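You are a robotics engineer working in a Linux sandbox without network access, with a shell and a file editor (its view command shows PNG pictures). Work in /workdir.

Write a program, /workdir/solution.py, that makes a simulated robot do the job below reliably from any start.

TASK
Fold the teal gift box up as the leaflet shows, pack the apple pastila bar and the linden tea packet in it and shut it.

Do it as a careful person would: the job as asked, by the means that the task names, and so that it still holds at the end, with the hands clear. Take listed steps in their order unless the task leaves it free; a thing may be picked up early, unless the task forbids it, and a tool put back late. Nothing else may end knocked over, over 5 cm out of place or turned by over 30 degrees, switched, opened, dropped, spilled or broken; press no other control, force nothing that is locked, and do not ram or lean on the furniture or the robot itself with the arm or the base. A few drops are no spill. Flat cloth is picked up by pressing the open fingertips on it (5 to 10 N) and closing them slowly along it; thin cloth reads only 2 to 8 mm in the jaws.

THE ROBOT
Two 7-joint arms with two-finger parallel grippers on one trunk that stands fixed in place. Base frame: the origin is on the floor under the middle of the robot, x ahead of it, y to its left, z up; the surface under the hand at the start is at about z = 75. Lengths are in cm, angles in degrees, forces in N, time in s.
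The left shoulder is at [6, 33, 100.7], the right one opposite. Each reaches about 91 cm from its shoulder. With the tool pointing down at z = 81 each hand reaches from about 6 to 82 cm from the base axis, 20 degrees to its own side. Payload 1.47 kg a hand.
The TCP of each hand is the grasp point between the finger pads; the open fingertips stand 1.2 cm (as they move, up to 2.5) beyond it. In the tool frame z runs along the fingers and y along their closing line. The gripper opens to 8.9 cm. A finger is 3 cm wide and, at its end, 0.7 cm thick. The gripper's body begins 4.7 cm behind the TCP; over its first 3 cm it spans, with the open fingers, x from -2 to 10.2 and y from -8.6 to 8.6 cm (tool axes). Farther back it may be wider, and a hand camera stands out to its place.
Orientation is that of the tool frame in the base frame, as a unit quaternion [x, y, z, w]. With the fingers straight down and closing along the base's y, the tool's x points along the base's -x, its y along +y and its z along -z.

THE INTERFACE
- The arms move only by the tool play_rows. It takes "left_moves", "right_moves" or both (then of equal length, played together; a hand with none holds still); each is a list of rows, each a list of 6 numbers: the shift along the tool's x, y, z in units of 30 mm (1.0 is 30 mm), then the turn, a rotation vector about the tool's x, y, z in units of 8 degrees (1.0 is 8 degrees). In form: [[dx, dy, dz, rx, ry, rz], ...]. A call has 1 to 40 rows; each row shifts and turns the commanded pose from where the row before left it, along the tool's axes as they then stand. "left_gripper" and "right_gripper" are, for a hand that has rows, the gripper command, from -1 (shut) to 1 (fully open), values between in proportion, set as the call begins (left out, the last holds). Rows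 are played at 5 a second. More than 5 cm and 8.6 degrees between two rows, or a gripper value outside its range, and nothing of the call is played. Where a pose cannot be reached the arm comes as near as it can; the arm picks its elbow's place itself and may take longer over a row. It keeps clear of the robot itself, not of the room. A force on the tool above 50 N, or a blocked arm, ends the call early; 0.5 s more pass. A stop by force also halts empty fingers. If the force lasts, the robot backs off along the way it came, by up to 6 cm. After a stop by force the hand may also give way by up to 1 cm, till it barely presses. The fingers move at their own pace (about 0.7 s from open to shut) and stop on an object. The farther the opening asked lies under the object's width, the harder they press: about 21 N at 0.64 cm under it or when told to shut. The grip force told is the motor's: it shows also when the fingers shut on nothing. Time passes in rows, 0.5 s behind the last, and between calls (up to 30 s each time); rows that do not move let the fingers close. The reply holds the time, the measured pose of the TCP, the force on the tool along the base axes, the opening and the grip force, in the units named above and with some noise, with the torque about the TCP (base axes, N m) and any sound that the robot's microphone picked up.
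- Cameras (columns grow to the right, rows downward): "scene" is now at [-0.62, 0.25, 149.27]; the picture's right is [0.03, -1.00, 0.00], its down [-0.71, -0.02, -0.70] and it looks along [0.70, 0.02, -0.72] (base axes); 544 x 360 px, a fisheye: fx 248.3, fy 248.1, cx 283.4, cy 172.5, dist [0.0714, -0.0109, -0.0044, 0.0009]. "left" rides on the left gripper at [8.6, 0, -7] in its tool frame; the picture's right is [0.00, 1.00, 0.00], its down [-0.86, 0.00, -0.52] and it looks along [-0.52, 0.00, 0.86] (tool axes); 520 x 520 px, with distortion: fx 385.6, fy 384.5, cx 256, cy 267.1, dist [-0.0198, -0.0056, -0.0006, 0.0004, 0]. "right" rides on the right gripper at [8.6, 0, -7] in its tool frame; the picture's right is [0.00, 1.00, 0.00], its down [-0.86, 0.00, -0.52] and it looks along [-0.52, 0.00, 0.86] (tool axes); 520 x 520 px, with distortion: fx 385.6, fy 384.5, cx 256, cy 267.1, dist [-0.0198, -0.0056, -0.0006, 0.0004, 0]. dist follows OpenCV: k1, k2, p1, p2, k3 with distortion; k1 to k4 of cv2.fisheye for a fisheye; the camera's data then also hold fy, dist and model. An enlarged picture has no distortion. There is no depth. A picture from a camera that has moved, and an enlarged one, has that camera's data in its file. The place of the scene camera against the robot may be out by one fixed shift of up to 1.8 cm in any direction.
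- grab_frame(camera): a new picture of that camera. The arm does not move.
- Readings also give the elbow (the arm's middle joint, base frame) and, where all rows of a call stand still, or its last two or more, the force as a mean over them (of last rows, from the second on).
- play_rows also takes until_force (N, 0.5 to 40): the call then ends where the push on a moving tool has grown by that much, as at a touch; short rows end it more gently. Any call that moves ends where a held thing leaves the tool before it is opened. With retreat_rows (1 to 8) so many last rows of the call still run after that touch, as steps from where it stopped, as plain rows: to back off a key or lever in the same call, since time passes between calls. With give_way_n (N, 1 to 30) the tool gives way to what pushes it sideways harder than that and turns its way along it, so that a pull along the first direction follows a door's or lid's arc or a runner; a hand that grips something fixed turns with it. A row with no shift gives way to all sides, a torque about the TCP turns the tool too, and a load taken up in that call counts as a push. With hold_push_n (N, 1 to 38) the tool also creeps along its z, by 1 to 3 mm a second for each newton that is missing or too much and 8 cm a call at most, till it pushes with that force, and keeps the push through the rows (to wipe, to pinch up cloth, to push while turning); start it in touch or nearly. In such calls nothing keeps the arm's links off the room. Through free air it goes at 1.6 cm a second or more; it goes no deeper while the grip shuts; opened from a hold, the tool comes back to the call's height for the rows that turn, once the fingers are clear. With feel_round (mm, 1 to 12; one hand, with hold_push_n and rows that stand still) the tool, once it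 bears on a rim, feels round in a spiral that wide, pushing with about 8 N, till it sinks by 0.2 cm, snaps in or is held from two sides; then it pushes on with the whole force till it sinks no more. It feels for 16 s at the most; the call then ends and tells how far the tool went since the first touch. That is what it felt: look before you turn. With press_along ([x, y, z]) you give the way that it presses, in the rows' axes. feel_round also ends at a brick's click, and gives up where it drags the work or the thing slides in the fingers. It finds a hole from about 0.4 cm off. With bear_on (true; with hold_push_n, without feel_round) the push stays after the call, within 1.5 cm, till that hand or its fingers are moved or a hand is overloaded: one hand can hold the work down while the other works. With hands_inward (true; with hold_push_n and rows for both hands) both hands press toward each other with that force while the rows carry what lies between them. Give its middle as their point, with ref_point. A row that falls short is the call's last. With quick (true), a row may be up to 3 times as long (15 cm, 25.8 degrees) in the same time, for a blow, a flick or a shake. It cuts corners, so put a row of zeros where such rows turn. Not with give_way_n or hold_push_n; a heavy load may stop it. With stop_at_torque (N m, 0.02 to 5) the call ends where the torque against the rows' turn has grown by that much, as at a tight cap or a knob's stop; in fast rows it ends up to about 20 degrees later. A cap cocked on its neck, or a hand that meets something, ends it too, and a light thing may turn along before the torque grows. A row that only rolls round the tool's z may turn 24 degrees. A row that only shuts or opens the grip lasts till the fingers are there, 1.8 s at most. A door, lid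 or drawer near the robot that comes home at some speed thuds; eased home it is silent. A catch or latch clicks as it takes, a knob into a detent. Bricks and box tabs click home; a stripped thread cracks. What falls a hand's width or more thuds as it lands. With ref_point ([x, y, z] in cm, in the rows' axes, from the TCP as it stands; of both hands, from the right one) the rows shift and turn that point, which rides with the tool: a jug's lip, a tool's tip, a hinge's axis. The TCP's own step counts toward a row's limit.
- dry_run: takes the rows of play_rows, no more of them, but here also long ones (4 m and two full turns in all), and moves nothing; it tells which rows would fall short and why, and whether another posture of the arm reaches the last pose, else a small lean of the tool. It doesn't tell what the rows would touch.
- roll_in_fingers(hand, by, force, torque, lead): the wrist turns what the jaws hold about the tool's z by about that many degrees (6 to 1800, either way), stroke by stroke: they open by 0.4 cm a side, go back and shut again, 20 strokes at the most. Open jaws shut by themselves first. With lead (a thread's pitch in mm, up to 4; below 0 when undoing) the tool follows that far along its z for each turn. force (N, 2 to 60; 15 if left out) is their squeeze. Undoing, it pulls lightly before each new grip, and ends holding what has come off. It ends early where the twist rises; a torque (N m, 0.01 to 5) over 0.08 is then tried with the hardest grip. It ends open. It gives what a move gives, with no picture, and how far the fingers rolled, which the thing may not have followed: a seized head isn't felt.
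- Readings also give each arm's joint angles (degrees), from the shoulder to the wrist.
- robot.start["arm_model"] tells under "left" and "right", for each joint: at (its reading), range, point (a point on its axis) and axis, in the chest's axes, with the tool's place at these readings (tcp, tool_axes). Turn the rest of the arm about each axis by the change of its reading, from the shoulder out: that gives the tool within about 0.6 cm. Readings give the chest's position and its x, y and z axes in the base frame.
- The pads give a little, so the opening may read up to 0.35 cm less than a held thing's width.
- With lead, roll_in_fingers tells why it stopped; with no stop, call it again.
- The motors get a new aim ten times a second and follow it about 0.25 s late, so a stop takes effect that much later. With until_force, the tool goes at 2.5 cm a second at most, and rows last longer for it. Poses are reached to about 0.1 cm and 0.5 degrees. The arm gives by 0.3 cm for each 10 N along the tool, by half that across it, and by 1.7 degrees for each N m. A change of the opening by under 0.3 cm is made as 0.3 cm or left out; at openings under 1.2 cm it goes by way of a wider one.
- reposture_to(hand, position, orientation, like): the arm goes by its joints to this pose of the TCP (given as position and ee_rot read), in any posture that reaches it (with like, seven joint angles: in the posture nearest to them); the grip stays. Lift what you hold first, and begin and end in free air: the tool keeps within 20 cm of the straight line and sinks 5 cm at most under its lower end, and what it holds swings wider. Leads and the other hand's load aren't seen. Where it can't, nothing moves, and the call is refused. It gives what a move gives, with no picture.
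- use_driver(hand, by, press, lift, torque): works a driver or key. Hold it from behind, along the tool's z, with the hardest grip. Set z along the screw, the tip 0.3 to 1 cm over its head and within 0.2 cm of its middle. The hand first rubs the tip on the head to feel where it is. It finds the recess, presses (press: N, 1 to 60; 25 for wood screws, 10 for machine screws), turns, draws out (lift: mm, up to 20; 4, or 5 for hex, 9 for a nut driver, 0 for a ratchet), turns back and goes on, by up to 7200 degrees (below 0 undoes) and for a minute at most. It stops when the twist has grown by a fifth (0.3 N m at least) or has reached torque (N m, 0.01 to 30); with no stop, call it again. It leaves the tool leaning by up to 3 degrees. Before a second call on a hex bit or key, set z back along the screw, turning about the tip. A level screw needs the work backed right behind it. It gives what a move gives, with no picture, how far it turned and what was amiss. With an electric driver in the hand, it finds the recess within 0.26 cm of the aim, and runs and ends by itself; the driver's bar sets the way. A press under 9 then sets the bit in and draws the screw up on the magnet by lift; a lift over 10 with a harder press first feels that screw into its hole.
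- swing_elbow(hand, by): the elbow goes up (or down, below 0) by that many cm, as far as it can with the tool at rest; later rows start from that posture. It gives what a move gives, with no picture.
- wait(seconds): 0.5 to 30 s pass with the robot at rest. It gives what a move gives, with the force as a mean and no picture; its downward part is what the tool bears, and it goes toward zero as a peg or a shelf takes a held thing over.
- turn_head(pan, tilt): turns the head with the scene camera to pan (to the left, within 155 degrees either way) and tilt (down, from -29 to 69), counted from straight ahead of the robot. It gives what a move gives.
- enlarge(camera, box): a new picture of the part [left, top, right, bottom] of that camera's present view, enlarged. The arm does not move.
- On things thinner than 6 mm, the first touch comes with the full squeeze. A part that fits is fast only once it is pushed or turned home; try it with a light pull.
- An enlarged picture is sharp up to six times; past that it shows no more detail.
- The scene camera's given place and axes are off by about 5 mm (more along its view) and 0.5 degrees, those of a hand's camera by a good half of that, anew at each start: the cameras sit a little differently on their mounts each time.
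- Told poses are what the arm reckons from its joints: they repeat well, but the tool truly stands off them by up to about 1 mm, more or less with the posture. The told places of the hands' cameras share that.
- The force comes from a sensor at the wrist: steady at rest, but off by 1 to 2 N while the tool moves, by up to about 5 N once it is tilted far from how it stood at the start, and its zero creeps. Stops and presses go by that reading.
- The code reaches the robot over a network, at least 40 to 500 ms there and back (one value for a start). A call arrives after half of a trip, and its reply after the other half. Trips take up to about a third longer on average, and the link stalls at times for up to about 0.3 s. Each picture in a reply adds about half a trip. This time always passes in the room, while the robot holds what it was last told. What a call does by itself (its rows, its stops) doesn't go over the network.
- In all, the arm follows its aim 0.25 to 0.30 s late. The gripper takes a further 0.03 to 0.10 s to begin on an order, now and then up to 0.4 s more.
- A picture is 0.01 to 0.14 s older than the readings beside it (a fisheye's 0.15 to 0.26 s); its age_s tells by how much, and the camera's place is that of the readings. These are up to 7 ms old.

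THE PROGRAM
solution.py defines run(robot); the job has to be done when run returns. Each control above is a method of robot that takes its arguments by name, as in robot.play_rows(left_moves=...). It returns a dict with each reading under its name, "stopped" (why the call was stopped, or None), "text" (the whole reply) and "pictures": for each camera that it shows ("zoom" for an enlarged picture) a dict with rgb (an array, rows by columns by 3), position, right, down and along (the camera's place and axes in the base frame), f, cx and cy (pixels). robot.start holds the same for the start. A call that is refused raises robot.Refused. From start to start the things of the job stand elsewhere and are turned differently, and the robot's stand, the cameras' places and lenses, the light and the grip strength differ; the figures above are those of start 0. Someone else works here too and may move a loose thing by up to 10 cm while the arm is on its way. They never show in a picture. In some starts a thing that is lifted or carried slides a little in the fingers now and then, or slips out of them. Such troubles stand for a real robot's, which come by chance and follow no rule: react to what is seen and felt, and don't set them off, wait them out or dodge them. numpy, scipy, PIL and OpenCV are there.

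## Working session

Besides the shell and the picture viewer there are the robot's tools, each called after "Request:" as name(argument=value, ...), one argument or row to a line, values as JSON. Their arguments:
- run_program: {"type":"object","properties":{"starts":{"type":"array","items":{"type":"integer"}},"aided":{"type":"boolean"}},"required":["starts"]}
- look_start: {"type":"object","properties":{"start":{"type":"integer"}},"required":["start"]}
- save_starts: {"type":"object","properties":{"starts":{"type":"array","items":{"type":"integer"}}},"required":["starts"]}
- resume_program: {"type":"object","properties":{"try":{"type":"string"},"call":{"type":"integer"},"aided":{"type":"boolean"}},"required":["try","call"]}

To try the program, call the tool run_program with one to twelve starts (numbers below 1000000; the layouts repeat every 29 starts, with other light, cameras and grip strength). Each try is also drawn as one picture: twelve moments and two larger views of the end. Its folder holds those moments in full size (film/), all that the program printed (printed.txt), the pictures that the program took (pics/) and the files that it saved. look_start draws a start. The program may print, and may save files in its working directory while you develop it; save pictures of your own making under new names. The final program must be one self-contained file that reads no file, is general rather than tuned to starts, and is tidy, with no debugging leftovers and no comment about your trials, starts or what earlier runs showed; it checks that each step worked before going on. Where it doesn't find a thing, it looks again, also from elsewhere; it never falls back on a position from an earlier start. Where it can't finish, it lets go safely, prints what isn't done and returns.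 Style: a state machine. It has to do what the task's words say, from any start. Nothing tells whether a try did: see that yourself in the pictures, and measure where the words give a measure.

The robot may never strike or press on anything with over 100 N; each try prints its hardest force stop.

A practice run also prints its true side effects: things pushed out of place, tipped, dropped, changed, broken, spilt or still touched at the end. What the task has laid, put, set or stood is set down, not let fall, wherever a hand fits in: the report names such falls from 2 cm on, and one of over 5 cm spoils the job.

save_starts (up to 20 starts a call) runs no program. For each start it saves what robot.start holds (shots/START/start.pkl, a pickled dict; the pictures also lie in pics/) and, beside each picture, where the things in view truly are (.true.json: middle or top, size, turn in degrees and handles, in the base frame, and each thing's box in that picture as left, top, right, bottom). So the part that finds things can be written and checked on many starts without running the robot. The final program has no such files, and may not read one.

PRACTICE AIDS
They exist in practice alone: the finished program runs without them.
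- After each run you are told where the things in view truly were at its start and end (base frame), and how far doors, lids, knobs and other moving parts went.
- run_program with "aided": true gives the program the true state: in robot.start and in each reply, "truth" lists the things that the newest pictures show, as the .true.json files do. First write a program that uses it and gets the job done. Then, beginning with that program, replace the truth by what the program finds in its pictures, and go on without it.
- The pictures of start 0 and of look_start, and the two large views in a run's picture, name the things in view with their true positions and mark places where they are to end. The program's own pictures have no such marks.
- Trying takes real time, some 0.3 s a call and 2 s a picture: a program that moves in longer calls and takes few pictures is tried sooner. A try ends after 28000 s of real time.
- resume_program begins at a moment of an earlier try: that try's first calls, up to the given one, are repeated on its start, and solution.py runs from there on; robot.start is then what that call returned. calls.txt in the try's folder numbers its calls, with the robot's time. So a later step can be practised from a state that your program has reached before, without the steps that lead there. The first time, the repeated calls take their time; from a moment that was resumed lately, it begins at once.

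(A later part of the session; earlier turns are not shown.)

```bash
cd /workdir; cat dev/lib.py dev/prim.py
```

```text
import numpy as np
from scipy.spatial.transform import Rotation as Rot
np.set_printoptions(precision=2,suppress=True,linewidth=200)
def unit(v):
    v=np.asarray(v,float); return v/np.linalg.norm(v)
def rz(a): return Rot.from_euler('z',a,degrees=True).as_matrix()
def ry(a): return Rot.from_euler('y',a,degrees=True).as_matrix()
def rx(a): return Rot.from_euler('x',a,degrees=True).as_matrix()
def frame(z,x):
    z=unit(z); x=np.asarray(x,float); x=unit(x-z*(x@z)); return np.c_[x,np.cross(z,x),z]
DOWN=frame([0,0,-1],[-1,0,0])
from kin import Chain
import pickle
class Bot:
    def __init__(s,robot):
        st=robot.start if 'arm_model' in robot.start else pickle.load(open('/workdir/shots/5/start.pkl','rb'))
        s.ch={h:Chain(st,h) for h in('left','right')}
        s.r=robot; s.last=robot.start; s.cmd={}; s.truth={}
        s.note(robot.start)
        for h in('left','right'): s.cmd[h]=s.pose(h)
    def note(s,r):
        if 'left_position' in r: s.last=r
        for t in r.get('truth') or []: s.truth[t['name'].replace('teal gift box ','')]=t
        s.seen=[t['name'].replace('teal gift box ','') for t in r.get('truth') or []]
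        return r
    def pose(s,h):
        return np.array(s.last[h+'_position'],float),Rot.from_quat(s.last[h+'_ee_rot']).as_matrix()
    def force(s,h): return np.array(s.last[h+'_ft_force'])
    def rows(s,h,way,n):
        p,R=s.cmd[h]; out=[]
        for (q,Q),k in zip(way,n):
            p0,R0=p,R; rv=Rot.from_matrix(R0.T@Q).as_rotvec()
            for i in range(1,k+1):
                pn=p0+(np.asarray(q)-p0)*i/k; Rn=R0@Rot.from_rotvec(rv*i/k).as_matrix()
                out.append([float(v) for v in np.r_[R.T@(pn-p)/3,np.degrees(Rot.from_matrix(R.T@Rn).as_rotvec())/8]]); p,R=pn,Rn
        return out
    def go(s,left=None,right=None,step=3.,turn=7.,lg=None,rg=None,still=0,**kw):
        W={h:(w if isinstance(w,list) else [w]) for h,w in(('left',left),('right',right)) if w is not None}
        m=max(len(w) for w in W.values()); n=[1]*m
        for h,w in W.items():
            while len(w)<m: w.append(w[-1])
            p,R=s.cmd[h]
            for i,(q,Q) in enumerate(w):
                n[i]=max(n[i],int(np.ceil(np.linalg.norm(np.asarray(q)-p)/step-1e-6)),int(np.ceil(np.degrees(Rot.from_matrix(R.T@Q).magnitude())/turn-1e-6))); p,R=np.asarray(q),Q
        rows={h:s.rows(h,w,n)+[[0.]*6]*still for h,w in W.items()}
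        N=sum(n)+still
        for i in range(0,N,40):
            a={h+'_moves':v[i:i+40] for h,v in rows.items()}
            if lg is not None: a['left_gripper']=lg
            if rg is not None: a['right_gripper']=rg
            r=s.note(s.r.play_rows(**a,**kw))
            if r['stopped']: break
        for h,w in W.items():
            p,R=s.pose(h)
            e=np.linalg.norm(p-w[-1][0])
            if not r['stopped'] and 'hold_push_n' in kw: s.cmd[h]=(p,R)
            elif r['stopped'] or e>1.0 or 'give_way_n' in kw:
                if 'until_force' not in kw or not r['stopped']: print('  !',h,'err',p-w[-1][0],[x[:110] for x in s.extra(r) if 'so far' not in x] if not 'by as much as was asked' in str(r['stopped']) else 'touch')
                s.cmd[h]=(p,R)
                if not r['stopped'] and e>2.5 and 'hold_push_n' not in kw and 'give_way_n' not in kw: s.show('SHORT'); print(s.q(h)); raise RuntimeError('short')
            else: s.cmd[h]=(np.asarray(w[-1][0],float),w[-1][1])
        for k in r:
            if 'sound' in k or 'heard' in k: print('  sound',r[k])
        return r
    def press(s,h,f,d=(0,0,-1),n=12):
        d=unit(d)
        for i in range(n):
            have=-s.force(h)@d
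            if abs(have-f)<max(.7,.2*f): break
            p,R=s.cmd[h]; s.go(**{h:(p+d*np.clip((f-have)*.03+(.05 if have<.7 else 0),-.25,.25),R)},still=1)
    def rebase(s,*hs):
        for h in hs: s.cmd[h]=s.pose(h)
    def q(s,h): return np.array(s.last[h+'_joint angles'],float)
    def route(s,h,p,R):
        p0,R0=s.cmd[h]; p=np.asarray(p,float); best=None
        ax=np.cross(R0[:,2],R[:,2]); ang=np.arctan2(np.linalg.norm(ax),R0[:,2]@R[:,2]); sw=ax/(np.linalg.norm(ax)+1e-12)*ang
        M=(Rot.from_rotvec(sw).as_matrix()@R0).T@R; tw=np.degrees(np.arctan2(M[1,0],M[0,0]))
        for t in (tw,tw-360*np.sign(tw)):
            n=max(1,int(np.ceil(max(abs(t)/7,np.degrees(ang)/7,np.hypot(t,np.degrees(ang))/7.5,np.linalg.norm(p-p0)/4))))
            way=[(p0+(p-p0)*i/n,Rot.from_rotvec(sw*i/n).as_matrix()@R0@rz(t*i/n)) for i in range(1,n+1)]
            q=s.q(h); cost=abs(t)*.01
            for w in way:
                q,e=s.ch[h].ik(*w,q); cost+=e*10+max(0,abs(q[6])-165)
            if best is None or cost<best[0]: best=(cost,way)
        return best[1]
    def reach(s,left=None,right=None,**kw):
        W={h:s.route(h,*w) for h,w in(('left',left),('right',right)) if w is not None}
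        return s.go(**W,step=4.5,turn=8.2,**kw)
    def extra(s,r):
        return [l for l in r['text'].split('\n') if not l.startswith(('clock','left_','right_','chest','head','left joints allow','right joints allow'))]
    def post(s,h,p,R,like=None):
        kw={} if like is None else {'like':[float(v) for v in like]}
        r=s.note(s.r.reposture_to(hand=h,position=[float(v) for v in p],orientation=[float(v) for v in Rot.from_matrix(R).as_quat()],**kw))
        s.cmd[h]=(np.asarray(p,float),R); print('post',h,s.pose(h)[0]-p,r[h+'_joint angles'],s.extra(r)); return r
    def grip(s,h,w,n=1):
        return s.go(**{h:s.cmd[h],h[0]+'g':w/8.9*2-1},still=n-1)
    def show(s,tag=''):
        print(tag,'t',s.last['clock'],*[f"| {h[0]} {s.pose(h)[0]} F {s.force(h)} w {s.last[h+'_gripper_width']} g {s.last[h+'_grasp_force']}" for h in('left','right')])
    def loc(s,h):
        c,B=s.box(); p,R=s.pose(h); w=s.last[h+'_gripper_width']
        return B.T@(p+R[:,2]*tip(w)-c)
    def st(s,tag='',hands=('left','right')):
        b=s.truth['teal gift box']; c,B=s.box()
        sh=lambda n:''.join(x[0] for x in n.split()).upper() if ' ' in n else n
        print(tag,*[f"{h[0]}{s.loc(h).round(2)} F{(B.T@s.force(h)).round(1)} w{s.last[h+'_gripper_width']}" for h in hands],'box',b['centre'],int(b['yaw']),b['tilt'],' '.join(f"{sh(n)}={t['now']:.0f}" for n,t in s.truth.items() if 'now' in t and n in s.seen and abs(t['now'])>0.5))
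    def box(s):
        b=s.truth['teal gift box']; c=np.array(b['centre'][:2]); yaw=b['yaw']
        L={'front wall':(0,-5.4),'back wall':(0,5.4),'right outer wall':(8.83,0),'left outer wall':(-8.83,0)}
        A=[(0,0)]; P=[c]
        for n,l in L.items():
            if n in s.seen: A.append(l); P.append(s.truth[n]['pivot'][:2])
        if len(A)>2:
            A=np.array(A,float); P=np.array(P); a=A-A.mean(0); p=P-P.mean(0)
            y2=np.degrees(np.arctan2((a[:,0]*p[:,1]-a[:,1]*p[:,0]).sum(),(a*p).sum())); yaw+=np.clip((y2-yaw+180)%360-180,-.5,.5)
            c=P.mean(0)-rz(yaw)[:2,:2]@A.mean(0)
        return np.array([*c,75.0]),rz(yaw)
    def angles(s):
        b=s.truth['teal gift box']
        print('   box',b['centre'],b['yaw'],b['tilt'],{n:t['now'] for n,t in s.truth.items() if 'now' in t and n in s.seen and abs(t['now'])>0.5})
    def pic(s,c): return s.note(s.r.grab_frame(camera=c))['pictures'][c]
    def zoom(s,c,box): return s.note(s.r.enlarge(camera=c,box=[int(v) for v in box]))['pictures']['zoom']
def tip(w): return 1.2-4.204+np.sqrt(5.5**2-(3.5465-(8.89-w)/2)**2)
def at(point,R,local): return (np.asarray(point,float)-R@np.asarray(local,float),R)
from ortho import project
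def watch(b,P,r=25):
    if not hasattr(b,'scene'): b.scene=b.r.start['pictures']['scene'] if 'scene' in b.r.start.get('pictures',{}) else b.pic('scene')
    c={k:(np.array(v) if isinstance(v,(list,tuple)) else v) for k,v in b.scene.items()}
    u,v=project(c,P); return b.zoom('scene',[max(u-r,0),max(v-r,0),min(u+r,543),min(v+r,359)])
Bot.watch=watch
from lib import *
import geo
TIP=np.array([0,0,2.42]); BALL=np.array([0,0,1.42]); UP=np.array([0,0,1.])
def v3(v): return np.array([*v,0.][:3],float) if len(v)==2 else np.asarray(v,float)
def tool(lean,cam):
    """lean: (x,y) degrees toward which the hand's body lies"""
    return frame([-np.tan(np.radians(lean[0])),-np.tan(np.radians(lean[1])),-1],v3(cam))
def plane_tool(d,lean,cam):
    t=np.radians(lean); return frame(-np.sin(t)*v3(d)-np.cos(t)*UP,v3(cam))
def lowest(R,w): return min((v@R[2]).min() for n,(v,_,_) in geo.hand(w).items() if n[0]=='f')
SH={'front wall':'F','back wall':'B','lid':'lid','tuck flap':'T'}
for s_ in('left','right'):
    for n_,k_ in(('front ear','fe'),('back ear','be'),('outer wall','o'),('wall top','t'),('inner wall','i'),('lid wing','w')): SH[s_+' '+n_]=s_[0].upper()+k_
class Job(Bot):
    def locate(s,P=None):
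        if P is None: s.pic('scene')
        else: s.watch(s.W(P),30)
        s.c,s.B=s.box()
    def W(s,p): return s.c+s.B@np.asarray(p,float)
    def P(s,p,R,local=TIP): return at(s.W(p),s.B@R,local)
    def Fb(s,h): return s.B.T@np.array(s.last.get(h+'_mean force',s.last[h+'_ft_force']))
    def log(s,tag,h=None,only=None):
        c,B=s.box(); d=s.B.T@(c-s.c); a=np.degrees(np.arctan2(s.B[:,1]@B[:,0],s.B[:,0]@B[:,0]))
        o=f"{tag}:"+(str(s.Fb(h).round(1)).replace(' ','',0) if h else '')+' '+' '.join(f"{SH[n]}{t['now']:.0f}" for n,t in s.truth.items() if n in SH and n in s.seen and abs(t['now'])>1.5 and (only is None or SH[n] in only))
        if np.abs(d).max()>.25 or abs(a)>1.2: o+=f" d{d[0]:.1f},{d[1]:.1f},{a:.0f}"
        if s.truth['teal gift box']['tilt']>1: o+=f" tilt{s.truth['teal gift box']['tilt']}"
        print(' '.join(o.split()),end=' | ')
    def mv(s,h,way,w=None,**kw):
        if w is not None: kw[h[0]+'g']=w/8.9*2-1
        return s.go(**{h:way},**kw)
    def push(s,h,way,f,along,**kw):
        R=s.cmd[h][1]; W=way if isinstance(way,list) else [way]
        r=s.go(**{h:way},hold_push_n=f,press_along=[float(v) for v in R.T@s.B@unit(along)],**kw); return r
    def over(s,p,R,w,z):
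        q=np.array([p[0],p[1],0.]); P=s.P(q,R,[0,0,tip(w)]); P[0][2]=s.c[2]+z-lowest(R,w); return P
    def hold(s,h,p,R,f=25,w=0,up=6):
        P=s.over(p,R,w,.8); s.reach(**{h:(P[0]+UP*up,P[1]),h[0]+'g':w/8.9*2-1}); s.mv(h,P,step=2)
        s.push(h,P,f,-UP,still=6,bear_on=True)
    def lift(s,h,d,edge,r,cam,height,f,tilt,w=3.5,parts=4):
        d=v3(d); edge=v3(edge); R=plane_tool(d,4,cam); side=np.sign(R[:,1]@d); pad=[0,side*w/2,tip(w)]
        loc=lambda:s.B.T@(s.pose(h)[0]+s.pose(h)[1]@pad-s.c)
        s.reach(**{h:s.P(edge+d*.7+UP*4,R,pad),h[0]+'g':w/8.9*2-1}); s.mv(h,s.P(edge+d*.7+UP*.5,R,pad),step=2,still=2)
        s.mv(h,s.P(edge+d*.7-UP*.3,R,pad),step=.1,until_force=2); z0=loc()[2]
        for i in range(12):
            p,R0=s.cmd[h]; have=s.Fb(h)@d if i else 0
            if have>f*.85: break
            s.mv(h,(p-s.B@d*(.3 if have<1 else (f-have)*.05),R0),step=.15,still=2)
        s.log(f'z0={z0:.2f} e={(loc()-edge)@d:.2f}',h); edge=loc()*[1,1,0]
        zs=np.linspace(0,height,parts+1); g=lambda z:UP*z-d*(r-np.sqrt(r*r-z*z))
        for z0_,z1 in zip(zs,zs[1:]):
            p,R0=s.cmd[h]; t=np.radians(tilt*(z0_+z1)/2/height)
            s.push(h,[(p+s.B@(g(z)-g(z0_)),R0) for z in np.linspace(z0_,z1,4)[1:]],f,-d*np.cos(t)-UP*np.sin(t),step=min(.25,height/20)); s.log(f'{z1:.1f}',h)
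        s.mv(h,(s.cmd[h][0]+s.B@d*(1.5+r-np.sqrt(r*r-height**2)),s.cmd[h][1]),step=1.5); s.log('off',h)
        return pad,z0,edge
    def scoop(s,h,d,edge,r,cam,pad,z0,ang,depth=2,w=3.5,lean=40):
        d=v3(d); edge=v3(edge); R=plane_tool(d,lean,cam); z=z0+.48*np.sin(np.radians(lean))
        s.mv(h,[s.P(edge+d*1.5+UP*2,R,pad),s.P(edge+d*1.5+UP*(z+.05),R,pad)],step=1.5,still=1); s.log('low',h)
        s.mv(h,s.P(edge-d*depth+UP*(z+.05),R,pad),step=.6); s.log('in',h)
        H=edge-d*r; rr=r-depth
        s.mv(h,[s.P(H+rr*(d*np.cos(t)+UP*np.sin(t)),R,pad) for t in np.linspace(np.arcsin(.7/rr),np.radians(ang),8)],step=1); s.log('scoop',h)
    def ball(s,H,d,r,a,R):
        t=np.radians(a); d=v3(d); return s.P(v3(H)+UP*.15+r*(d*np.cos(t)+UP*np.sin(t))+1.3*(d*np.sin(t)-UP*np.cos(t)),R,BALL)
    def arc(s,h,H,d,r,a0,a1,R,**kw):
        return s.mv(h,[s.ball(H,d,r,a,R) for a in np.linspace(a0,a1,int(abs(a1-a0)/8)+2)],step=kw.pop('step',1.5),**kw)
def about(pose,point,axis,a):
    Q=Rot.from_rotvec(unit(axis)*np.radians(a)).as_matrix(); p,R=pose
    return (point+Q@(p-point),Q@R)
def _turn(s,h,point,axis,a,**kw):
    P=s.cmd[h]; n=int(abs(a)/6)+1
    return s.mv(h,[about(P,s.W(point),s.B@v3(axis),a*i/n) for i in range(1,n+1)],**kw)
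Job.turn=_turn
def _Mb(s,h): return s.B.T@np.array(s.last[h+'_moment'])
Job.Mb=_Mb
def _park(s,h,p=None,up=4,cam=(1,0,0)):
    s.rise(h,up)
    p=np.array([42,(1 if h=='left' else -1)*36,102.]) if p is None else np.asarray(p,float)
    s.reach(**{h:(p,frame([0,0,-1],cam))})
Job.park=_park
def _flift(s,h,d,edge,cam,f,height,w=3.5):
    d=v3(d); edge=v3(edge); R=plane_tool(d,4,cam); side=np.sign(R[:,1]@d); pad=[0,side*w/2,tip(w)]
    loc=lambda:s.B.T@(s.pose(h)[0]+s.pose(h)[1]@pad-s.c)
    s.reach(**{h:s.P(edge+d*.7+UP*4,R,pad),h[0]+'g':w/8.9*2-1}); s.mv(h,s.P(edge+d*.7+UP*.5,R,pad),step=2,still=2)
    s.mv(h,s.P(edge+d*.7-UP*.3,R,pad),step=.1,until_force=2); z0=loc()[2]
    for i in range(12):
        p,R0=s.cmd[h]; have=s.Fb(h)@d if i else 0
        if have>f*.85: break
        s.mv(h,(p-s.B@d*(.3 if have<1 else (f-have)*.05),R0),step=.15,still=2)
    s.log(f'z0={z0:.2f} e={(loc()-edge)@d:.2f}',h)
    for i in range(6):
        dz=height-loc()[2]
        if dz<.3: break
        p,R0=s.cmd[h]; s.push(h,(p+UP*min(dz,1.5),R0),f,-d,step=.1); s.log(f'{loc()[2]:.1f}',h)
    return R,pad,z0
Job.flift=_flift
def _rise(s,h,up=4,d=UP):
    R=s.cmd[h][1]; n=int(up/2.5)+1
    r=s.note(s.r.play_rows(**{h+'_moves':[[float(v) for v in R.T@d*up/n/3]+[0,0,0]]*n+[[0]*6]})); s.rebase(h)
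Job.rise=_rise
```

```bash
cd /workdir; cat dev/steps.py dev/geo.py; cat /tmp/t.py
```

```text
from prim import *
ITEM={'bar':('apple pastila bar',4.0),'tea':('linden tea packet',5.2)}
def item(b,k):
    t=b.truth[ITEM[k][0]]; return np.array(t['centre'],float),t['yaw']
def down(yaw,h):
    R=min((frame([0,0,-1],rz(yaw+a)[:,0]) for a in(0,180)),key=lambda R:-R[0,0]); return R
def pick(b,h,k):
    c,yaw=item(b,k); w=ITEM[k][1]; R=down(yaw,h); p=np.array([*c[:2],75.3+tip(w)])
    b.reach(**{h:(p+UP*8,R),h[0]+'g':(w+2.5)/8.9*2-1}); b.mv(h,(p,R),step=2); b.grip(h,w-.35,4)
    print('pick',k,b.last[h+'_gripper_width'],b.last[h+'_grasp_force'],end=' | '); b.mv(h,(p+UP*3,R)); return p,R
def shift(b,h,k,xy):
    p,R=pick(b,h,k); q=np.array([*xy,p[2]]); b.mv(h,[(q+UP*3,R),(q+UP*.1,R)]); b.grip(h,ITEM[k][1]+2,3); b.rise(h,8)
def handle(b,h,x,cam,lean=0,a=88,w=4):
    R=rx(90-a)@tool((lean,0),cam); t=np.radians(a); u=np.array([0,-np.cos(t),np.sin(t)]); p=v3((x,-5.4))+UP*.15+u*3.9
    b.reach(**{h:b.P(p+u*5,R),h[0]+'g':w/8.9*2-1}); b.mv(h,b.P(p,R),step=2); b.grip(h,0,4)
def padof(R,d,w): return [0,np.sign(R[:,1]@v3(d))*w/2,tip(w)]
def ray(H,d,r,a): t=np.radians(a); return v3(H)+UP*.15+r*(v3(d)*np.cos(t)+UP*np.sin(t))
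def back(b,K,F,cam):
    H=v3((0,-5.4))+UP*.15; HB=(0,5.4); d=(0,1); w=6
    b.turn(F,H,(-1,0),-53,still=2); b.log('up',F)
    R=plane_tool(d,52,cam); pad=padof(R,d,w)
    b.reach(**{K:b.P((0,31,4),R,pad),K[0]+'g':w/8.9*2-1}); b.mv(K,[b.P((0,31,1.0),R,pad),b.P((0,25,1.0),R,pad)],step=1.5); b.log('in',K)
    b.turn(F,H,(-1,0),45,still=2); b.log('back',F)
    b.grip(F,4,3); b.rise(F,5,-b.cmd[F][1][:,2]); b.log('free'); b.locate([0,0,0])
    R0=tool((0,-20),(0,-1)); P=b.over((0,-2.0),R0,5,.8); ax=-P[1][:,2]
    b.reach(**{F:(P[0]+ax*9,P[1]),F[0]+'g':5/8.9*2-1}); b.mv(F,P,step=2); b.push(F,P,22,-UP,still=6,bear_on=True); b.log('held',F); b.locate([0,0,0]); b.watch(b.W([0,14,5]),22)
    for a0,a1 in((4,50),(50,85),(85,98),(98,48)):
        b.mv(K,[b.P(ray(HB,d,19.3,a),R,pad) for a in np.linspace(a0,a1,8)],step=2); b.log(a1,K)
    b.mv(K,b.P(ray(HB,d,26,40),R,pad)); b.log('rel',F); print()
    R=plane_tool(d,55,cam)
    b.mv(K,[b.P((0,24,5),R,BALL),b.ball(HB,d,5.2,45,R)],w=0); b.log('near',K); b.locate([0,0,0]); b.watch(b.W([0,8,5]),22)
    b.arc(K,HB,d,5.2,45,75,R); R=plane_tool(d,45,cam)
    for a0,a1 in((80,100),(100,125),(125,140),(140,150),(150,160)): b.arc(K,HB,d,4.8,a0,a1,R,still=2); b.log(a1,K)
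    b.r.wait(seconds=10)
    b.arc(K,HB,d,4.8,160,70,R); b.log('rest',F)
    b.mv(K,b.P((0,20,3),plane_tool(d,55,cam),BALL)); b.mv(K,b.P((0,26,8),R,BALL)); b.park(K)
    b.rise(F,12,ax); b.locate([0,0,0]); b.log('end')
def carry(b,h,xy,yaw):
    y0=np.degrees(np.arctan2(b.B[1,0],b.B[0,0])); a=(yaw-y0+180)%360-180; n=int(abs(a)/5)+2; P=b.cmd[h]; d=np.array([*xy,75])-b.c
    b.mv(h,[(Q[0]+d*i/n,Q[1]) for i in range(1,n+1) for Q in[about(P,b.c,UP,a*i/n)]],step=2,still=2); b.locate([0,0,0])
def ear(b,h,s,t,end=(-3,3.1)):
    P=lambda u,v,l,z=1.4:b.P((s*(8.5+u),t*(5.5-v),z),tool((s*l,0),(0,-1)))
    b.reach(**{h:P(9,-3,48,8),h[0]+'g':-1}); b.mv(h,[P(8,-3,48),P(3.5,-3,48)],step=2); b.watch(b.W([s*10,t*4,3]),14)
    for u,v,l in((3.2,-1,48),(2.2,1,48),(.4,3,44),(-1.8,3.6,30),(*end,27)):
        b.mv(h,P(u,v,l),step=1)
    b.r.wait(seconds=3)
    b.mv(h,[P(-1.8,3.6,27),P(.5,3.2,40),P(4,3,48),P(7,3,48,6)],step=1.5); b.log('ear',h,only=('F','B','Lfe','Lbe','Rfe','Rbe'))
def wingup(b,h,g,s):
    d=(s,0); w=6.2; HS=(s*8.83,0); cam=(0,-1); m=lambda x,z:v3((s*x,0,z))
    b.turn(g,(-s*8.83,0,0),(0,-s),8,still=2); b.watch(b.W([s*14,0,3]),16); b.log('roll',g,SIDE[s])
    R=plane_tool(d,52,cam); pad=padof(R,d,w)
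    b.reach(**{h:b.P(m(25,4),R,pad),h[0]+'g':w/8.9*2-1}); b.mv(h,[b.P(m(25,1),R,pad),b.P(m(19.3,1),R,pad)],step=1.5)
    b.turn(g,(-s*8.83,0,0),(0,-s),-8)
    b.mv(h,[b.P(ray(HS,d,10.5,a),R,pad) for a in np.linspace(5,90,14)],step=1.5); b.log(90,h,SIDE[s])
    b.mv(h,[b.P(ray((s*8.5,0,6.5),d,4.2,a)+UP*.3,R,pad) for a in np.linspace(90,165,11)],step=1); b.log(165,h,SIDE[s])
    b.mv(h,[b.P(m(x,z),R,pad) for x,z in((7,10),(12,10.5),(21,10))],step=2); b.log('rel',h,SIDE[s]); print()
def rollin(b,h,g,s,sq=True):
    d=(s,0); cam=(0,-1); w=3.5
    def P(x,z,l,w=w):
        R=plane_tool(d,l,cam); return b.P(v3((s*x,0,z)),R,padof(R,d,w))
    b.mv(h,P(21,5,52),w=w,still=2); b.mv(h,[P(17,4.6,52),P(12,5.3,52)],step=1.5); b.log('up',h,SIDE[s])
    for x,z,l in((10,5.6,52),(9.2,5.6,45),(9.1,5.5,28),(9.1,5.3,12)):
        b.mv(h,P(x,z,l),step=.4,turn=3,still=2); b.log(l,h,SIDE[s])
    if sq: square(b,g); b.log('sq',h,SIDE[s])
    b.mv(h,[P(9.1,5,0),P(9.1,2.8,0),P(9.05,1,0)],step=.4,turn=3,still=2); b.log('low',h,SIDE[s])
    for w in(2.4,1.5,0): b.mv(h,P(9.05,1,0,max(w,1)),w=w,step=.3,still=4)
    b.log(f"sq {b.last[h+'_gripper_width']}",h,SIDE[s])
    b.grip(h,3,4); b.rise(h,7); b.log('open',h,only=SIDE[s])
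def wall(b,h,s,lean=0,y=0):
    R=tool((0,-lean),(0,-1)); ax=-R[:,2]; p=v3((s*8.5,y,2.5))
    b.reach(**{h:b.P(p+ax*7,R),h[0]+'g':3.5/8.9*2-1}); b.mv(h,b.P(p,R),step=2); b.grip(h,0,4)
def put(b,h,k,p,cam):
    c,yaw=item(b,k); P,R=pick(b,h,k); w=ITEM[k][1]; b.mv(h,(P+UP*12,R))
    R=tool((0,0),cam); Q=lambda z:b.P((p[0],p[1],z),R,[0,0,tip(w)])
    b.reach(**{h:Q(11)}); b.mv(h,Q(p[2]+1.2),step=1.5); b.mv(h,Q(p[2]-.3),step=.2,until_force=3); b.log(f'put {b.loc(h)[2]:.1f}',h); say(b)
    b.grip(h,w+.7,4); b.rise(h,10)
def say(b):
    ex=[x[:120] for x in b.extra(b.last) if 'stops so far' not in x]
    if ex: print(ex,end=' ')
def tuckin(b,h,s):
    d=(s,0); w=6.2; cam=(0,-1); m=lambda x,z:v3((s*x,0,z)); R=plane_tool(d,52,cam); pad=padof(R,d,w)
    b.mv(h,b.P(m(9.1,4.3),R,pad),step=1)
    for l,w,z in((35,5.8,4.3),(18,5.4,4.3),(0,4.8,4),(0,4.2,2.8),(0,3,2.8),(0,2,2.8),(0,0,2.8),(0,0,2),(0,0,1)):
        R=plane_tool(d,l,cam); pad=padof(R,d,max(w,1)); b.mv(h,b.P(m(9.0,z),R,pad),w=w,step=.5,turn=4,still=3); say(b)
        if w<5: b.log(f'{w},{z}',h,only=SIDE[s])
    print(b.last[h+'_gripper_width']); b.grip(h,3,4); b.log('open',h,only=SIDE[s])
SIDE={s:[k+x for x in('o','t','i')]+['B','F'] for s,k in((1,'R'),(-1,'L'))}
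def clamp(b,h,s,y=.4):
    R=tool((0,0),(0,-1)); P=lambda z:b.P((s*8.5,y,z),R)
    b.reach(**{h:P(9),h[0]+'g':3/8.9*2-1}); b.mv(h,P(2.9),step=2); b.grip(h,0,4); b.log('clamp',h,'BF')
def square(b,h):
    z=lambda:b.pose(h)[0][2]-75-2.42
    for i in range(8):
        b.rise(h,min(.9,z()-.7),-UP)
        if z()<1.0 or b.Fb(h)[2]>38: break
    b.rise(h,(b.Fb(h)[2]-8)*.05); b.log(f'square {z():.1f}',h); print()

def overtop(b,h,s,first=True):
    d=(s,0); cam=(0,-1); m=lambda x,z:v3((s*x,0,z)); w=6.2; R=plane_tool(d,52,cam); pad=padof(R,d,w)
    if first: b.mv(h,[b.P(m(14,10),R,pad),b.P(m(22,8),R,pad)],step=2); b.log('rel',h,SIDE[s])
    P=lambda x,z,l:b.P(m(x,z),plane_tool(d,l,cam),BALL)
    b.mv(h,P(21,6,50),w=0,still=2); b.mv(h,[P(16,5.5,50),P(13,7.5,50),P(10.3,8.3,48)],step=1.5); b.log('up',h,SIDE[s])
    for x,z,l in((9.2,8.9,38),(8,8.9,25),(7,8.3,12),(6.6,7.5,0),(6.4,6.8,-8),(6.4,6.2,-15),(6.5,5.6,-20),(6.6,5.1,-22)):
        b.mv(h,P(x,z,l),step=.4,turn=3,still=2); b.log(z,h,SIDE[s])
    b.mv(h,[P(6.4,7,-8),P(7,8.6,12),P(9.2,9.2,38),P(13,8.5,50),P(20,7,50)],step=1.5); b.log('rel',h,SIDE[s]); print()
    b.mv(h,b.P(m(19,4.3),R,pad),w=w,still=2)
def straddle(b,h,s):
    d=(s,0); w=6.2; cam=(0,-1); m=lambda x,z:v3((s*x,0,z)); R=plane_tool(d,52,cam); pad=padof(R,d,w)
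    b.mv(h,b.P(m(9.1,4.3),R,pad),step=1,w=w)
    for l,w,z in((35,5.8,4.3),(18,5.4,4.3),(0,4.8,4),(0,4.2,2.8),(0,3,2.8),(0,2,2.8),(0,0,2.8)):
        R=plane_tool(d,l,cam); pad=padof(R,d,max(w,1)); b.mv(h,b.P(m(9.0,z),R,pad),w=w,step=.5,turn=4,still=3)
        if w<5: b.log(f'{w}',h,only=SIDE[s])
    b.grip(h,3,4); b.rise(h,6); b.log('open',h,only=SIDE[s])
def click(b,h,s):
    R=tool((0,0),(0,-1)); b.mv(h,b.P((s*8.3,0,8),R),w=0,still=3); b.mv(h,b.P((s*8.3,0,7),R))
    r=b.push(h,b.cmd[h],36,-UP,still=12); b.log('press',h,SIDE[s]); say(b); b.rise(h,4); b.log('up',h,SIDE[s]); print()
EX=np.array([1.,0,0]); HL=np.array([0,5.4,6.46])
def lidframe(phi):
    t=np.radians(phi); return np.array([0,np.cos(t),np.sin(t)]),np.array([0,-np.sin(t),np.cos(t)])
def cs(a): return np.cos(np.radians(a)),np.sin(np.radians(a))
def wingpose(s,phi,th,r=1.8,back=0,tau=40,l=5.6):
    u,n=lidframe(phi); c,k=cs(th); e=c*s*EX+k*n; c,k=cs(tau); m=c*e+k*u
    return HL+s*7.7*EX+u*l+e*r+m*back,frame(-m,k*e-c*u)
def tuckpose(s,phi,th,r=1.5,back=0,tau=20):
    u,n=lidframe(phi); c,k=cs(th); e=c*u+k*n; c,k=cs(tau); m=c*e+k*s*EX
    return HL+u*10.44+e*r+m*back,frame(-m,c*s*EX-k*e)
def pinchpose(s,phi,deep,w,off,tuck=False):
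    u,n=lidframe(phi); c,k=cs(10)
    if tuck: c,k=cs(20); m=c*u+k*s*EX; return HL+u*(10.44-deep)+n*(w/2-off),frame(-m,c*s*EX-k*u)
    m=c*s*EX+k*u; return HL+s*(7.7-deep)*EX+u*5.4+n*(w/2-off),frame(-m,c*u-k*s*EX)
import numpy as np,cv2
from scipy.spatial import ConvexHull
from scipy.spatial.transform import Rotation as Rot
Z=np.array([0,0,1.])
def _panels():
    P={'floor':(None,None,None,[(-8.83,-5.4),(8.83,-5.4),(8.83,5.4),(-8.83,5.4)]),
     'front':('floor',(0,-5.4),(0,-1),[(-8.5,-5.4),(-8.5,-11.65),(8.5,-11.65),(8.5,-5.4)]),
     'back':('floor',(0,5.4),(0,1),[(-8.5,5.4),(8.5,5.4),(8.5,11.71),(-8.5,11.71)]),
     'lid':('back',(0,11.71),(0,1),[(-7.7,11.71),(7.7,11.71),(7.7,22.15),(-7.7,22.15)]),
     'tuck':('lid',(0,22.15),(0,1),[(-7.25,22.15),(7.25,22.15),(7.25,25.8),(6.7,27.2),(5.3,27.8),(-5.3,27.8),(-6.7,27.2),(-7.25,25.8)])}
    for s,n in((1,'R'),(-1,'L')):
        m=lambda q:[(s*x,y) for x,y in q]
        for t,w in((-1,'front'),(1,'back')):
            P[n+w]=(w,(s*8.5,0),(s,0),m([(8.5,t*5.7),(13.45,t*5.7),(13.45,t*10.2),(12.2,t*11.45),(8.5,t*11.45)]))
        P[n+'outer']=('floor',(s*8.83,0),(s,0),m([(8.83,-5.55),(15.13,-5.55),(15.13,5.55),(8.83,5.55)]))
        P[n+'top']=(n+'outer',(s*15.13,0),(s,0),m([(15.13,-5.3),(15.81,-5.3),(15.81,5.3),(15.13,5.3)]))
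        P[n+'inner']=(n+'top',(s*15.81,0),(s,0),m([(15.81,-5.15),(21.85,-4.85),(21.85,4.85),(15.81,5.15)]))
        P[n+'wing']=('lid',(s*7.7,0),(s,0),m([(7.7,11.8),(13.1,16.3),(13.1,19.5),(7.7,21.4)]))
    return P
PANELS=_panels()
def frames(A):
    F={'floor':(np.eye(3),np.zeros(3))}
    for n,(par,h,d,_) in PANELS.items():
        if par is None: continue
        h=np.array([*h,.15]); Q=Rot.from_rotvec(np.cross([*d,0],Z)*np.radians(A.get(n,0))).as_matrix(); R,t=F[par]
        F[n]=(R@Q,t+R@(h-Q@h))
    return F
def polys(A):
    F=frames(A); return {n:np.c_[np.array(p[3]),np.full(len(p[3]),.15)]@F[n][0].T+F[n][1] for n,p in PANELS.items()}
_S={}
def _samp(n):
    if n not in _S:
        q=np.array(PANELS[n][3],float); o=[a+(b-a)*t for a,b in zip(q,np.roll(q,-1,0)) for t in np.linspace(0,1,int(np.linalg.norm(b-a)/.3)+2)]
        g=[(x,y) for x in np.arange(q[:,0].min(),q[:,0].max(),.4) for y in np.arange(q[:,1].min(),q[:,1].max(),.4) if cv2.pointPolygonTest(q.astype(np.float32),(x,y),False)>0]
        o=np.array(o+g); _S[n]=np.c_[o,np.full(len(o),.15)]
    return _S[n]
def cloud(A,names=None):
    F=frames(A); return {n:_samp(n)@F[n][0].T+F[n][1] for n in (names or PANELS)}
def tip(w): return 1.2-4.204+np.sqrt(5.5**2-(3.5465-(8.89-w)/2)**2)
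_H={}
def hand(w):
    w=round(w,1)
    if w in _H: return _H[w]
    t=tip(w); parts={}
    pr=lambda yz,x0,x1:np.array([(x,y,z) for y,z in yz for x in(x0,x1)])
    circ=lambda c,r:[(c[0]+r*np.cos(a),c[1]+r*np.sin(a)) for a in np.arange(8)*np.pi/4]
    for s,n in((1,'+'),(-1,'-')):
        parts['f'+n]=pr([(s*(w/2+u),t-v) for u,v in[(0,0),(.48,0),(1.25,.7),(3.4,5.6),(3.4,6.6),(2.4,7),(.3,5),(0,4)]],-1.5,1.5)
        parts['k'+n]=pr(circ((s*(w/2+2.6),t-6.1),.9)+circ((s*3.5,-9.1),1.2)+circ((s*(w/2+1.1),t-4.6),.7)+circ((s*2,-7.6),.8),-1.5,1.5)
    parts['body']=np.r_[pr([(-3.5,-6.5),(3.5,-6.5)],-2,2),pr([(-5.2,-9),(5.2,-9),(-4.5,-15),(4.5,-15)],-3.75,3.75)]
    parts['cam']=np.r_[pr([(-2.1,-4.7),(2.1,-4.7),(-2.1,-9.5),(2.1,-9.5)],6.8,10.2)]
    parts['stalk']=np.r_[pr([(-1,-8),(1,-8)],7,9.5),pr([(-1,-17),(1,-17),(-1,-14),(1,-14)],3,4.5)]
    parts['wrist']=np.array([(x,y,z) for x,y in circ((0,0),4.8) for z in(-15,-32)])
    out={}
    for n,v in parts.items():
        h=ConvexHull(v); E=np.unique(h.equations.round(4),axis=0)
        pts=np.concatenate([v[a]+(v[b]-v[a])*np.linspace(0,1,int(np.linalg.norm(v[b]-v[a])/.7)+2)[:,None] for s in h.simplices for a,b in((s[0],s[1]),(s[1],s[2]),(s[0],s[2]))])
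        out[n]=(v,E,np.unique(pts.round(1),axis=0))
    _H[w]=out; return out
def dist(pose,w,pts):
    p,R=pose; l=(pts-p)@R; return min(((l@E[:,:3].T+E[:,3]).max(1).min(),n) for n,(v,E,_) in hand(w).items())
def hpts(pose,w): return np.concatenate([x[2] for x in hand(w).values()])@pose[1].T+pose[0]
def clear(pose,w,A,skip=()):
    return sorted((round(d-.15,1),n,k) for n,c in cloud(A).items() if n not in skip for d,k in[dist(pose,w,c)])
def hh(a,wa,b,wb): return min(dist(a,wa,hpts(b,wb)),dist(b,wb,hpts(a,wa)))
def draw(states,views=((0,2),(1,2),(0,1)),res=7,file='pics/m.png',lim={0:(-28,28),1:(-25,31),2:(-2,32)}):
    rows=[]
    for A,hands in states:
        ims=[]
        for i,j in views:
            im=np.full((int(56*res) if (0,1) in views else int(34*res),int(56*res),3),255,np.uint8)
            px=lambda q:np.c_[(q[:,i]-lim[i][0])*res,im.shape[0]-(q[:,j]-lim[j][0])*res].astype(np.int32)
            if j==2: cv2.polylines(im,[px(np.array([[-30,-30,0],[35,35,0.]]))],0,(200,150,100))
            for q in polys(A).values(): cv2.polylines(im,[px(q)],1,(110,130,0),1,cv2.LINE_AA)
            for k,((p,R),w) in enumerate(hands):
                for v,_,_ in hand(w).values(): cv2.polylines(im,[cv2.convexHull(px(v@R.T+p))],1,((0,0,220),(200,0,0))[k%2],1,cv2.LINE_AA)
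            ims.append(im)
        rows.append(np.hstack(ims))
    per=max(1,3//len(views)*1) if len(views)>1 else 4
    while len(rows)%per: rows.append(rows[0]*0+255)
    cv2.imwrite(file,np.vstack([np.hstack(rows[i:i+per]) for i in range(0,len(rows),per)]))
import sys; sys.path.insert(0,'/workdir/dev')
from steps import *
A0=dict(front=90,back=90,lid=-28,**{s+k:90 for s in'LR' for k in('front','back','outer','top','inner')})
st=pickle.load(open('/workdir/shots/17/start.pkl','rb')); ch={h:Chain(st,h) for h in('left','right')}
B=rz(90); c=np.array([48,0,75.])
Q={h:np.array(st[h+'_joint angles']) for h in ch}
def chk(tag,h,pR,w,A,skip,other=None):
    p,R=pR; P=at(p,R,[0,0,tip(w)]); q,e=ch[h].ik(c+B@P[0],B@R,Q[h],n=200); Q[h]=q
    print(tag,geo.clear(P,w,{**A0,**A},skip)[:2],'hh %.1f'%geo.hh(P,w,other,.3) if other else '',q.round(0),round(e,2))
hold=lambda s:at(v3((s*4.5,-5.4,4.05)),tool((s*25,0),(s,0)),TIP)
for th in(0,60,100,120,130): chk(th,'left',wingpose(1,62,th),.3,{'Rwing':th},('Rwing',),hold(-1))
for phi,th in((62,0),(52,60),(44,100),(40,125),(40,135)): chk(th,'right',tuckpose(-1,phi,th),.3,{'Rwing':68,'Lwing':68,'tuck':th,'lid':phi-90},('tuck',),hold(1))
for d,w,o,th in((-4,5.2,1.3,68),(2.9,5.2,1.3,130),(2.9,.6,.15,180)): chk(d,'right',pinchpose(-1,62,d,w,o,True),w,{'Rwing':68,'Lwing':68,'tuck':th},('tuck',),hold(1))
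for d,w,o,th in((-4,5.2,1.3,68),(2.7,5.2,1.3,130),(2.7,.6,.15,180)): chk(d,'right',pinchpose(-1,62,d,w,o),w,{'Rwing':68,'Lwing':th,'tuck':105},('Lwing',),hold(1))
```

```bash
cd /workdir; sed -i "s/geo.hh(P,w,other,.3) if/geo.hh(P,w,other,.3)[0] if/" /tmp/t.py; python3 /tmp/t.py; ls runs/055_start17 runs/055_start17/pics | tail -20
```

```text
0 [(np.float64(0.5), 'lid', 'f+'), (np.float64(3.5), 'tuck', 'f+')] hh 11.2 [ 169.  -13. -172.  156.  -81.  -51. -172.] 7.88
60 [(np.float64(0.5), 'lid', 'f+'), (np.float64(3.4), 'tuck', 'f+')] hh 12.7 [ 172.  -37. -144.   92. -172.  -64. -136.] 0.14
100 [(np.float64(0.4), 'lid', 'f+'), (np.float64(2.6), 'tuck', 'f+')] hh 6.4 [ 172.  -47. -154.   68. -172.  -86. -146.] 11.61
120 [(np.float64(0.2), 'lid', 'f+'), (np.float64(1.5), 'tuck', 'f+')] hh 2.8 [ 172.  -47. -158.   66. -172.  -90. -154.] 16.18
130 [(np.float64(-0.0), 'lid', 'f+'), (np.float64(1.0), 'tuck', 'f+')] hh 1.0 [ 172.  -46. -159.   66. -172.  -91. -158.] 18.4
0 [(np.float64(0.7), 'lid', 'f+'), (np.float64(4.8), 'Rwing', 'f+')] hh 9.2 [ 109.  -39.  -60.  150.  -76.   38. -172.] 0.01
60 [(np.float64(0.7), 'lid', 'f+'), (np.float64(2.4), 'Lwing', 'cam')] hh 6.9 [ 153. -113.  -57.  116.  -74.  110. -172.] 0.76
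100 [(np.float64(-0.0), 'Lwing', 'cam'), (np.float64(0.5), 'lid', 'f-')] hh 6.0 [ 154. -113.  -65.   97.  -53.  108. -172.] 1.0
125 [(np.float64(-0.8), 'Lwing', 'cam'), (np.float64(0.2), 'lid', 'f-')] hh 4.8 [ 155. -113.  -73.   86.  -38.  108. -172.] 1.46
135 [(np.float64(-0.8), 'Lwing', 'cam'), (np.float64(0.0), 'lid', 'f-')] hh 4.7 [ 155. -113.  -78.   82.  -30.  108. -172.] 1.59
-4 [(np.float64(2.6), 'lid', 'f+'), (np.float64(6.9), 'Rwing', 'f+')] hh 8.4 [ 137.  -86.  -62.  147.  -95.   89. -171.] 0.0
2.9 [(np.float64(1.1), 'lid', 'f+'), (np.float64(2.1), 'Lwing', 'cam')] hh 5.0 [ 132.  -83.  -75.  147. -104.   77. -172.] 0.01
2.9 [(np.float64(-0.0), 'lid', 'f+'), (np.float64(2.4), 'Lwing', 'cam')] hh 7.9 [ 132.  -83.  -75.  149. -104.   77. -171.] 0.0
-4 [(np.float64(3.1), 'lid', 'f-'), (np.float64(3.5), 'tuck', 'f+')] hh 15.6 [ 172.  -66. -172.  155. -172.  175. -155.] 27.06
2.7 [(np.float64(1.1), 'lid', 'f-'), (np.float64(1.7), 'tuck', 'f+')] hh 10.1 [ 172.  -57. -172.  168. -172.  168. -170.] 28.41
2.7 [(np.float64(-0.0), 'lid', 'f-'), (np.float64(1.8), 'tuck', 'f+')] hh 9.9 [ 172.  -64. -172.  164. -172.  175. -166.] 28.05
217_zoom.json
217_zoom.png
221_zoom.json
221_zoom.png
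223_zoom.json
223_zoom.png
258_zoom.json
258_zoom.png
263_zoom.json
263_zoom.png
265_zoom.json
265_zoom.png
295_scene.json
295_scene.png
309_scene.json
309_scene.png
320_left.json
320_left.png
323_zoom.json
323_zoom.png
```

View /workdir/runs/055_start17/pics/323_zoom.png

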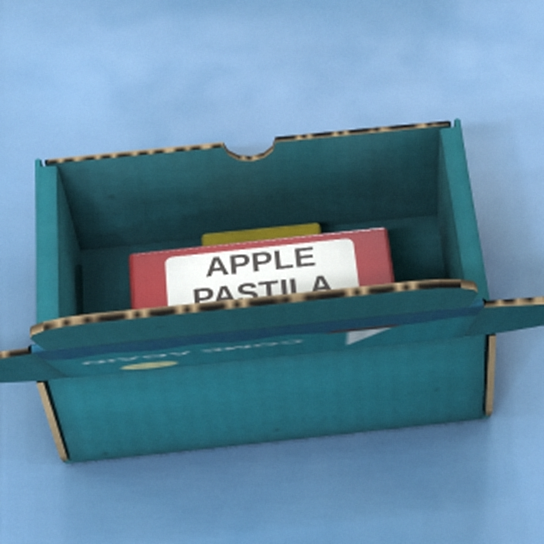

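View /workdir/runs/055_start17/pics/309_scene.png

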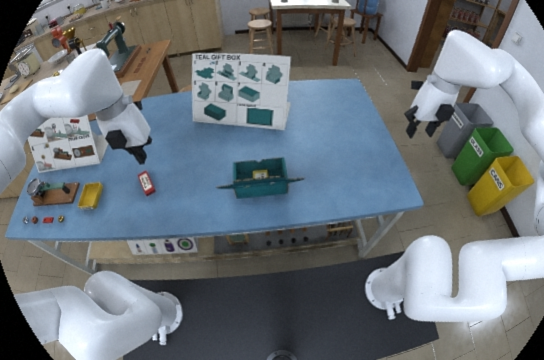

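```bash
cd /workdir; tail -12 runs/055_start17/calls.txt | cut -c1-200; ls runs | tail -30; ls runs/055_start17; ls pics | head -40; nproc; free -g | head -2
```

```text
268 481.3 s play_rows
269 482.1 s play_rows
270 483.4 s play_rows
271 486.6 s play_rows
272 488.3 s play_rows
273 490.6 s play_rows
274 492.3 s play_rows
275 494.1 s play_rows
276 494.2 s grab_frame
277 495.6 s play_rows
278 499.3 s play_rows
279 499.4 s enlarge
026_start19
027_start17
028_start17
029_start17
030_start17
031_start17
032_start17
033_start17
034_start17
035_start17
036_start17
037_start17
038_start17
039_start17
040_start17
041_start17
042_start17
043_start17
044_start17
045_start17
046_start17
047_start17
048_start17
049_start17
050_start17
051_start17
052_start17
053_start17
054_start17
055_start17
calls.txt
film
film.png
pics
printed.txt
solution.py
all.png
leaf.png
m.png
2
               total        used        free      shared  buff/cache   available
Mem:               3           0           3           0           0           3
```

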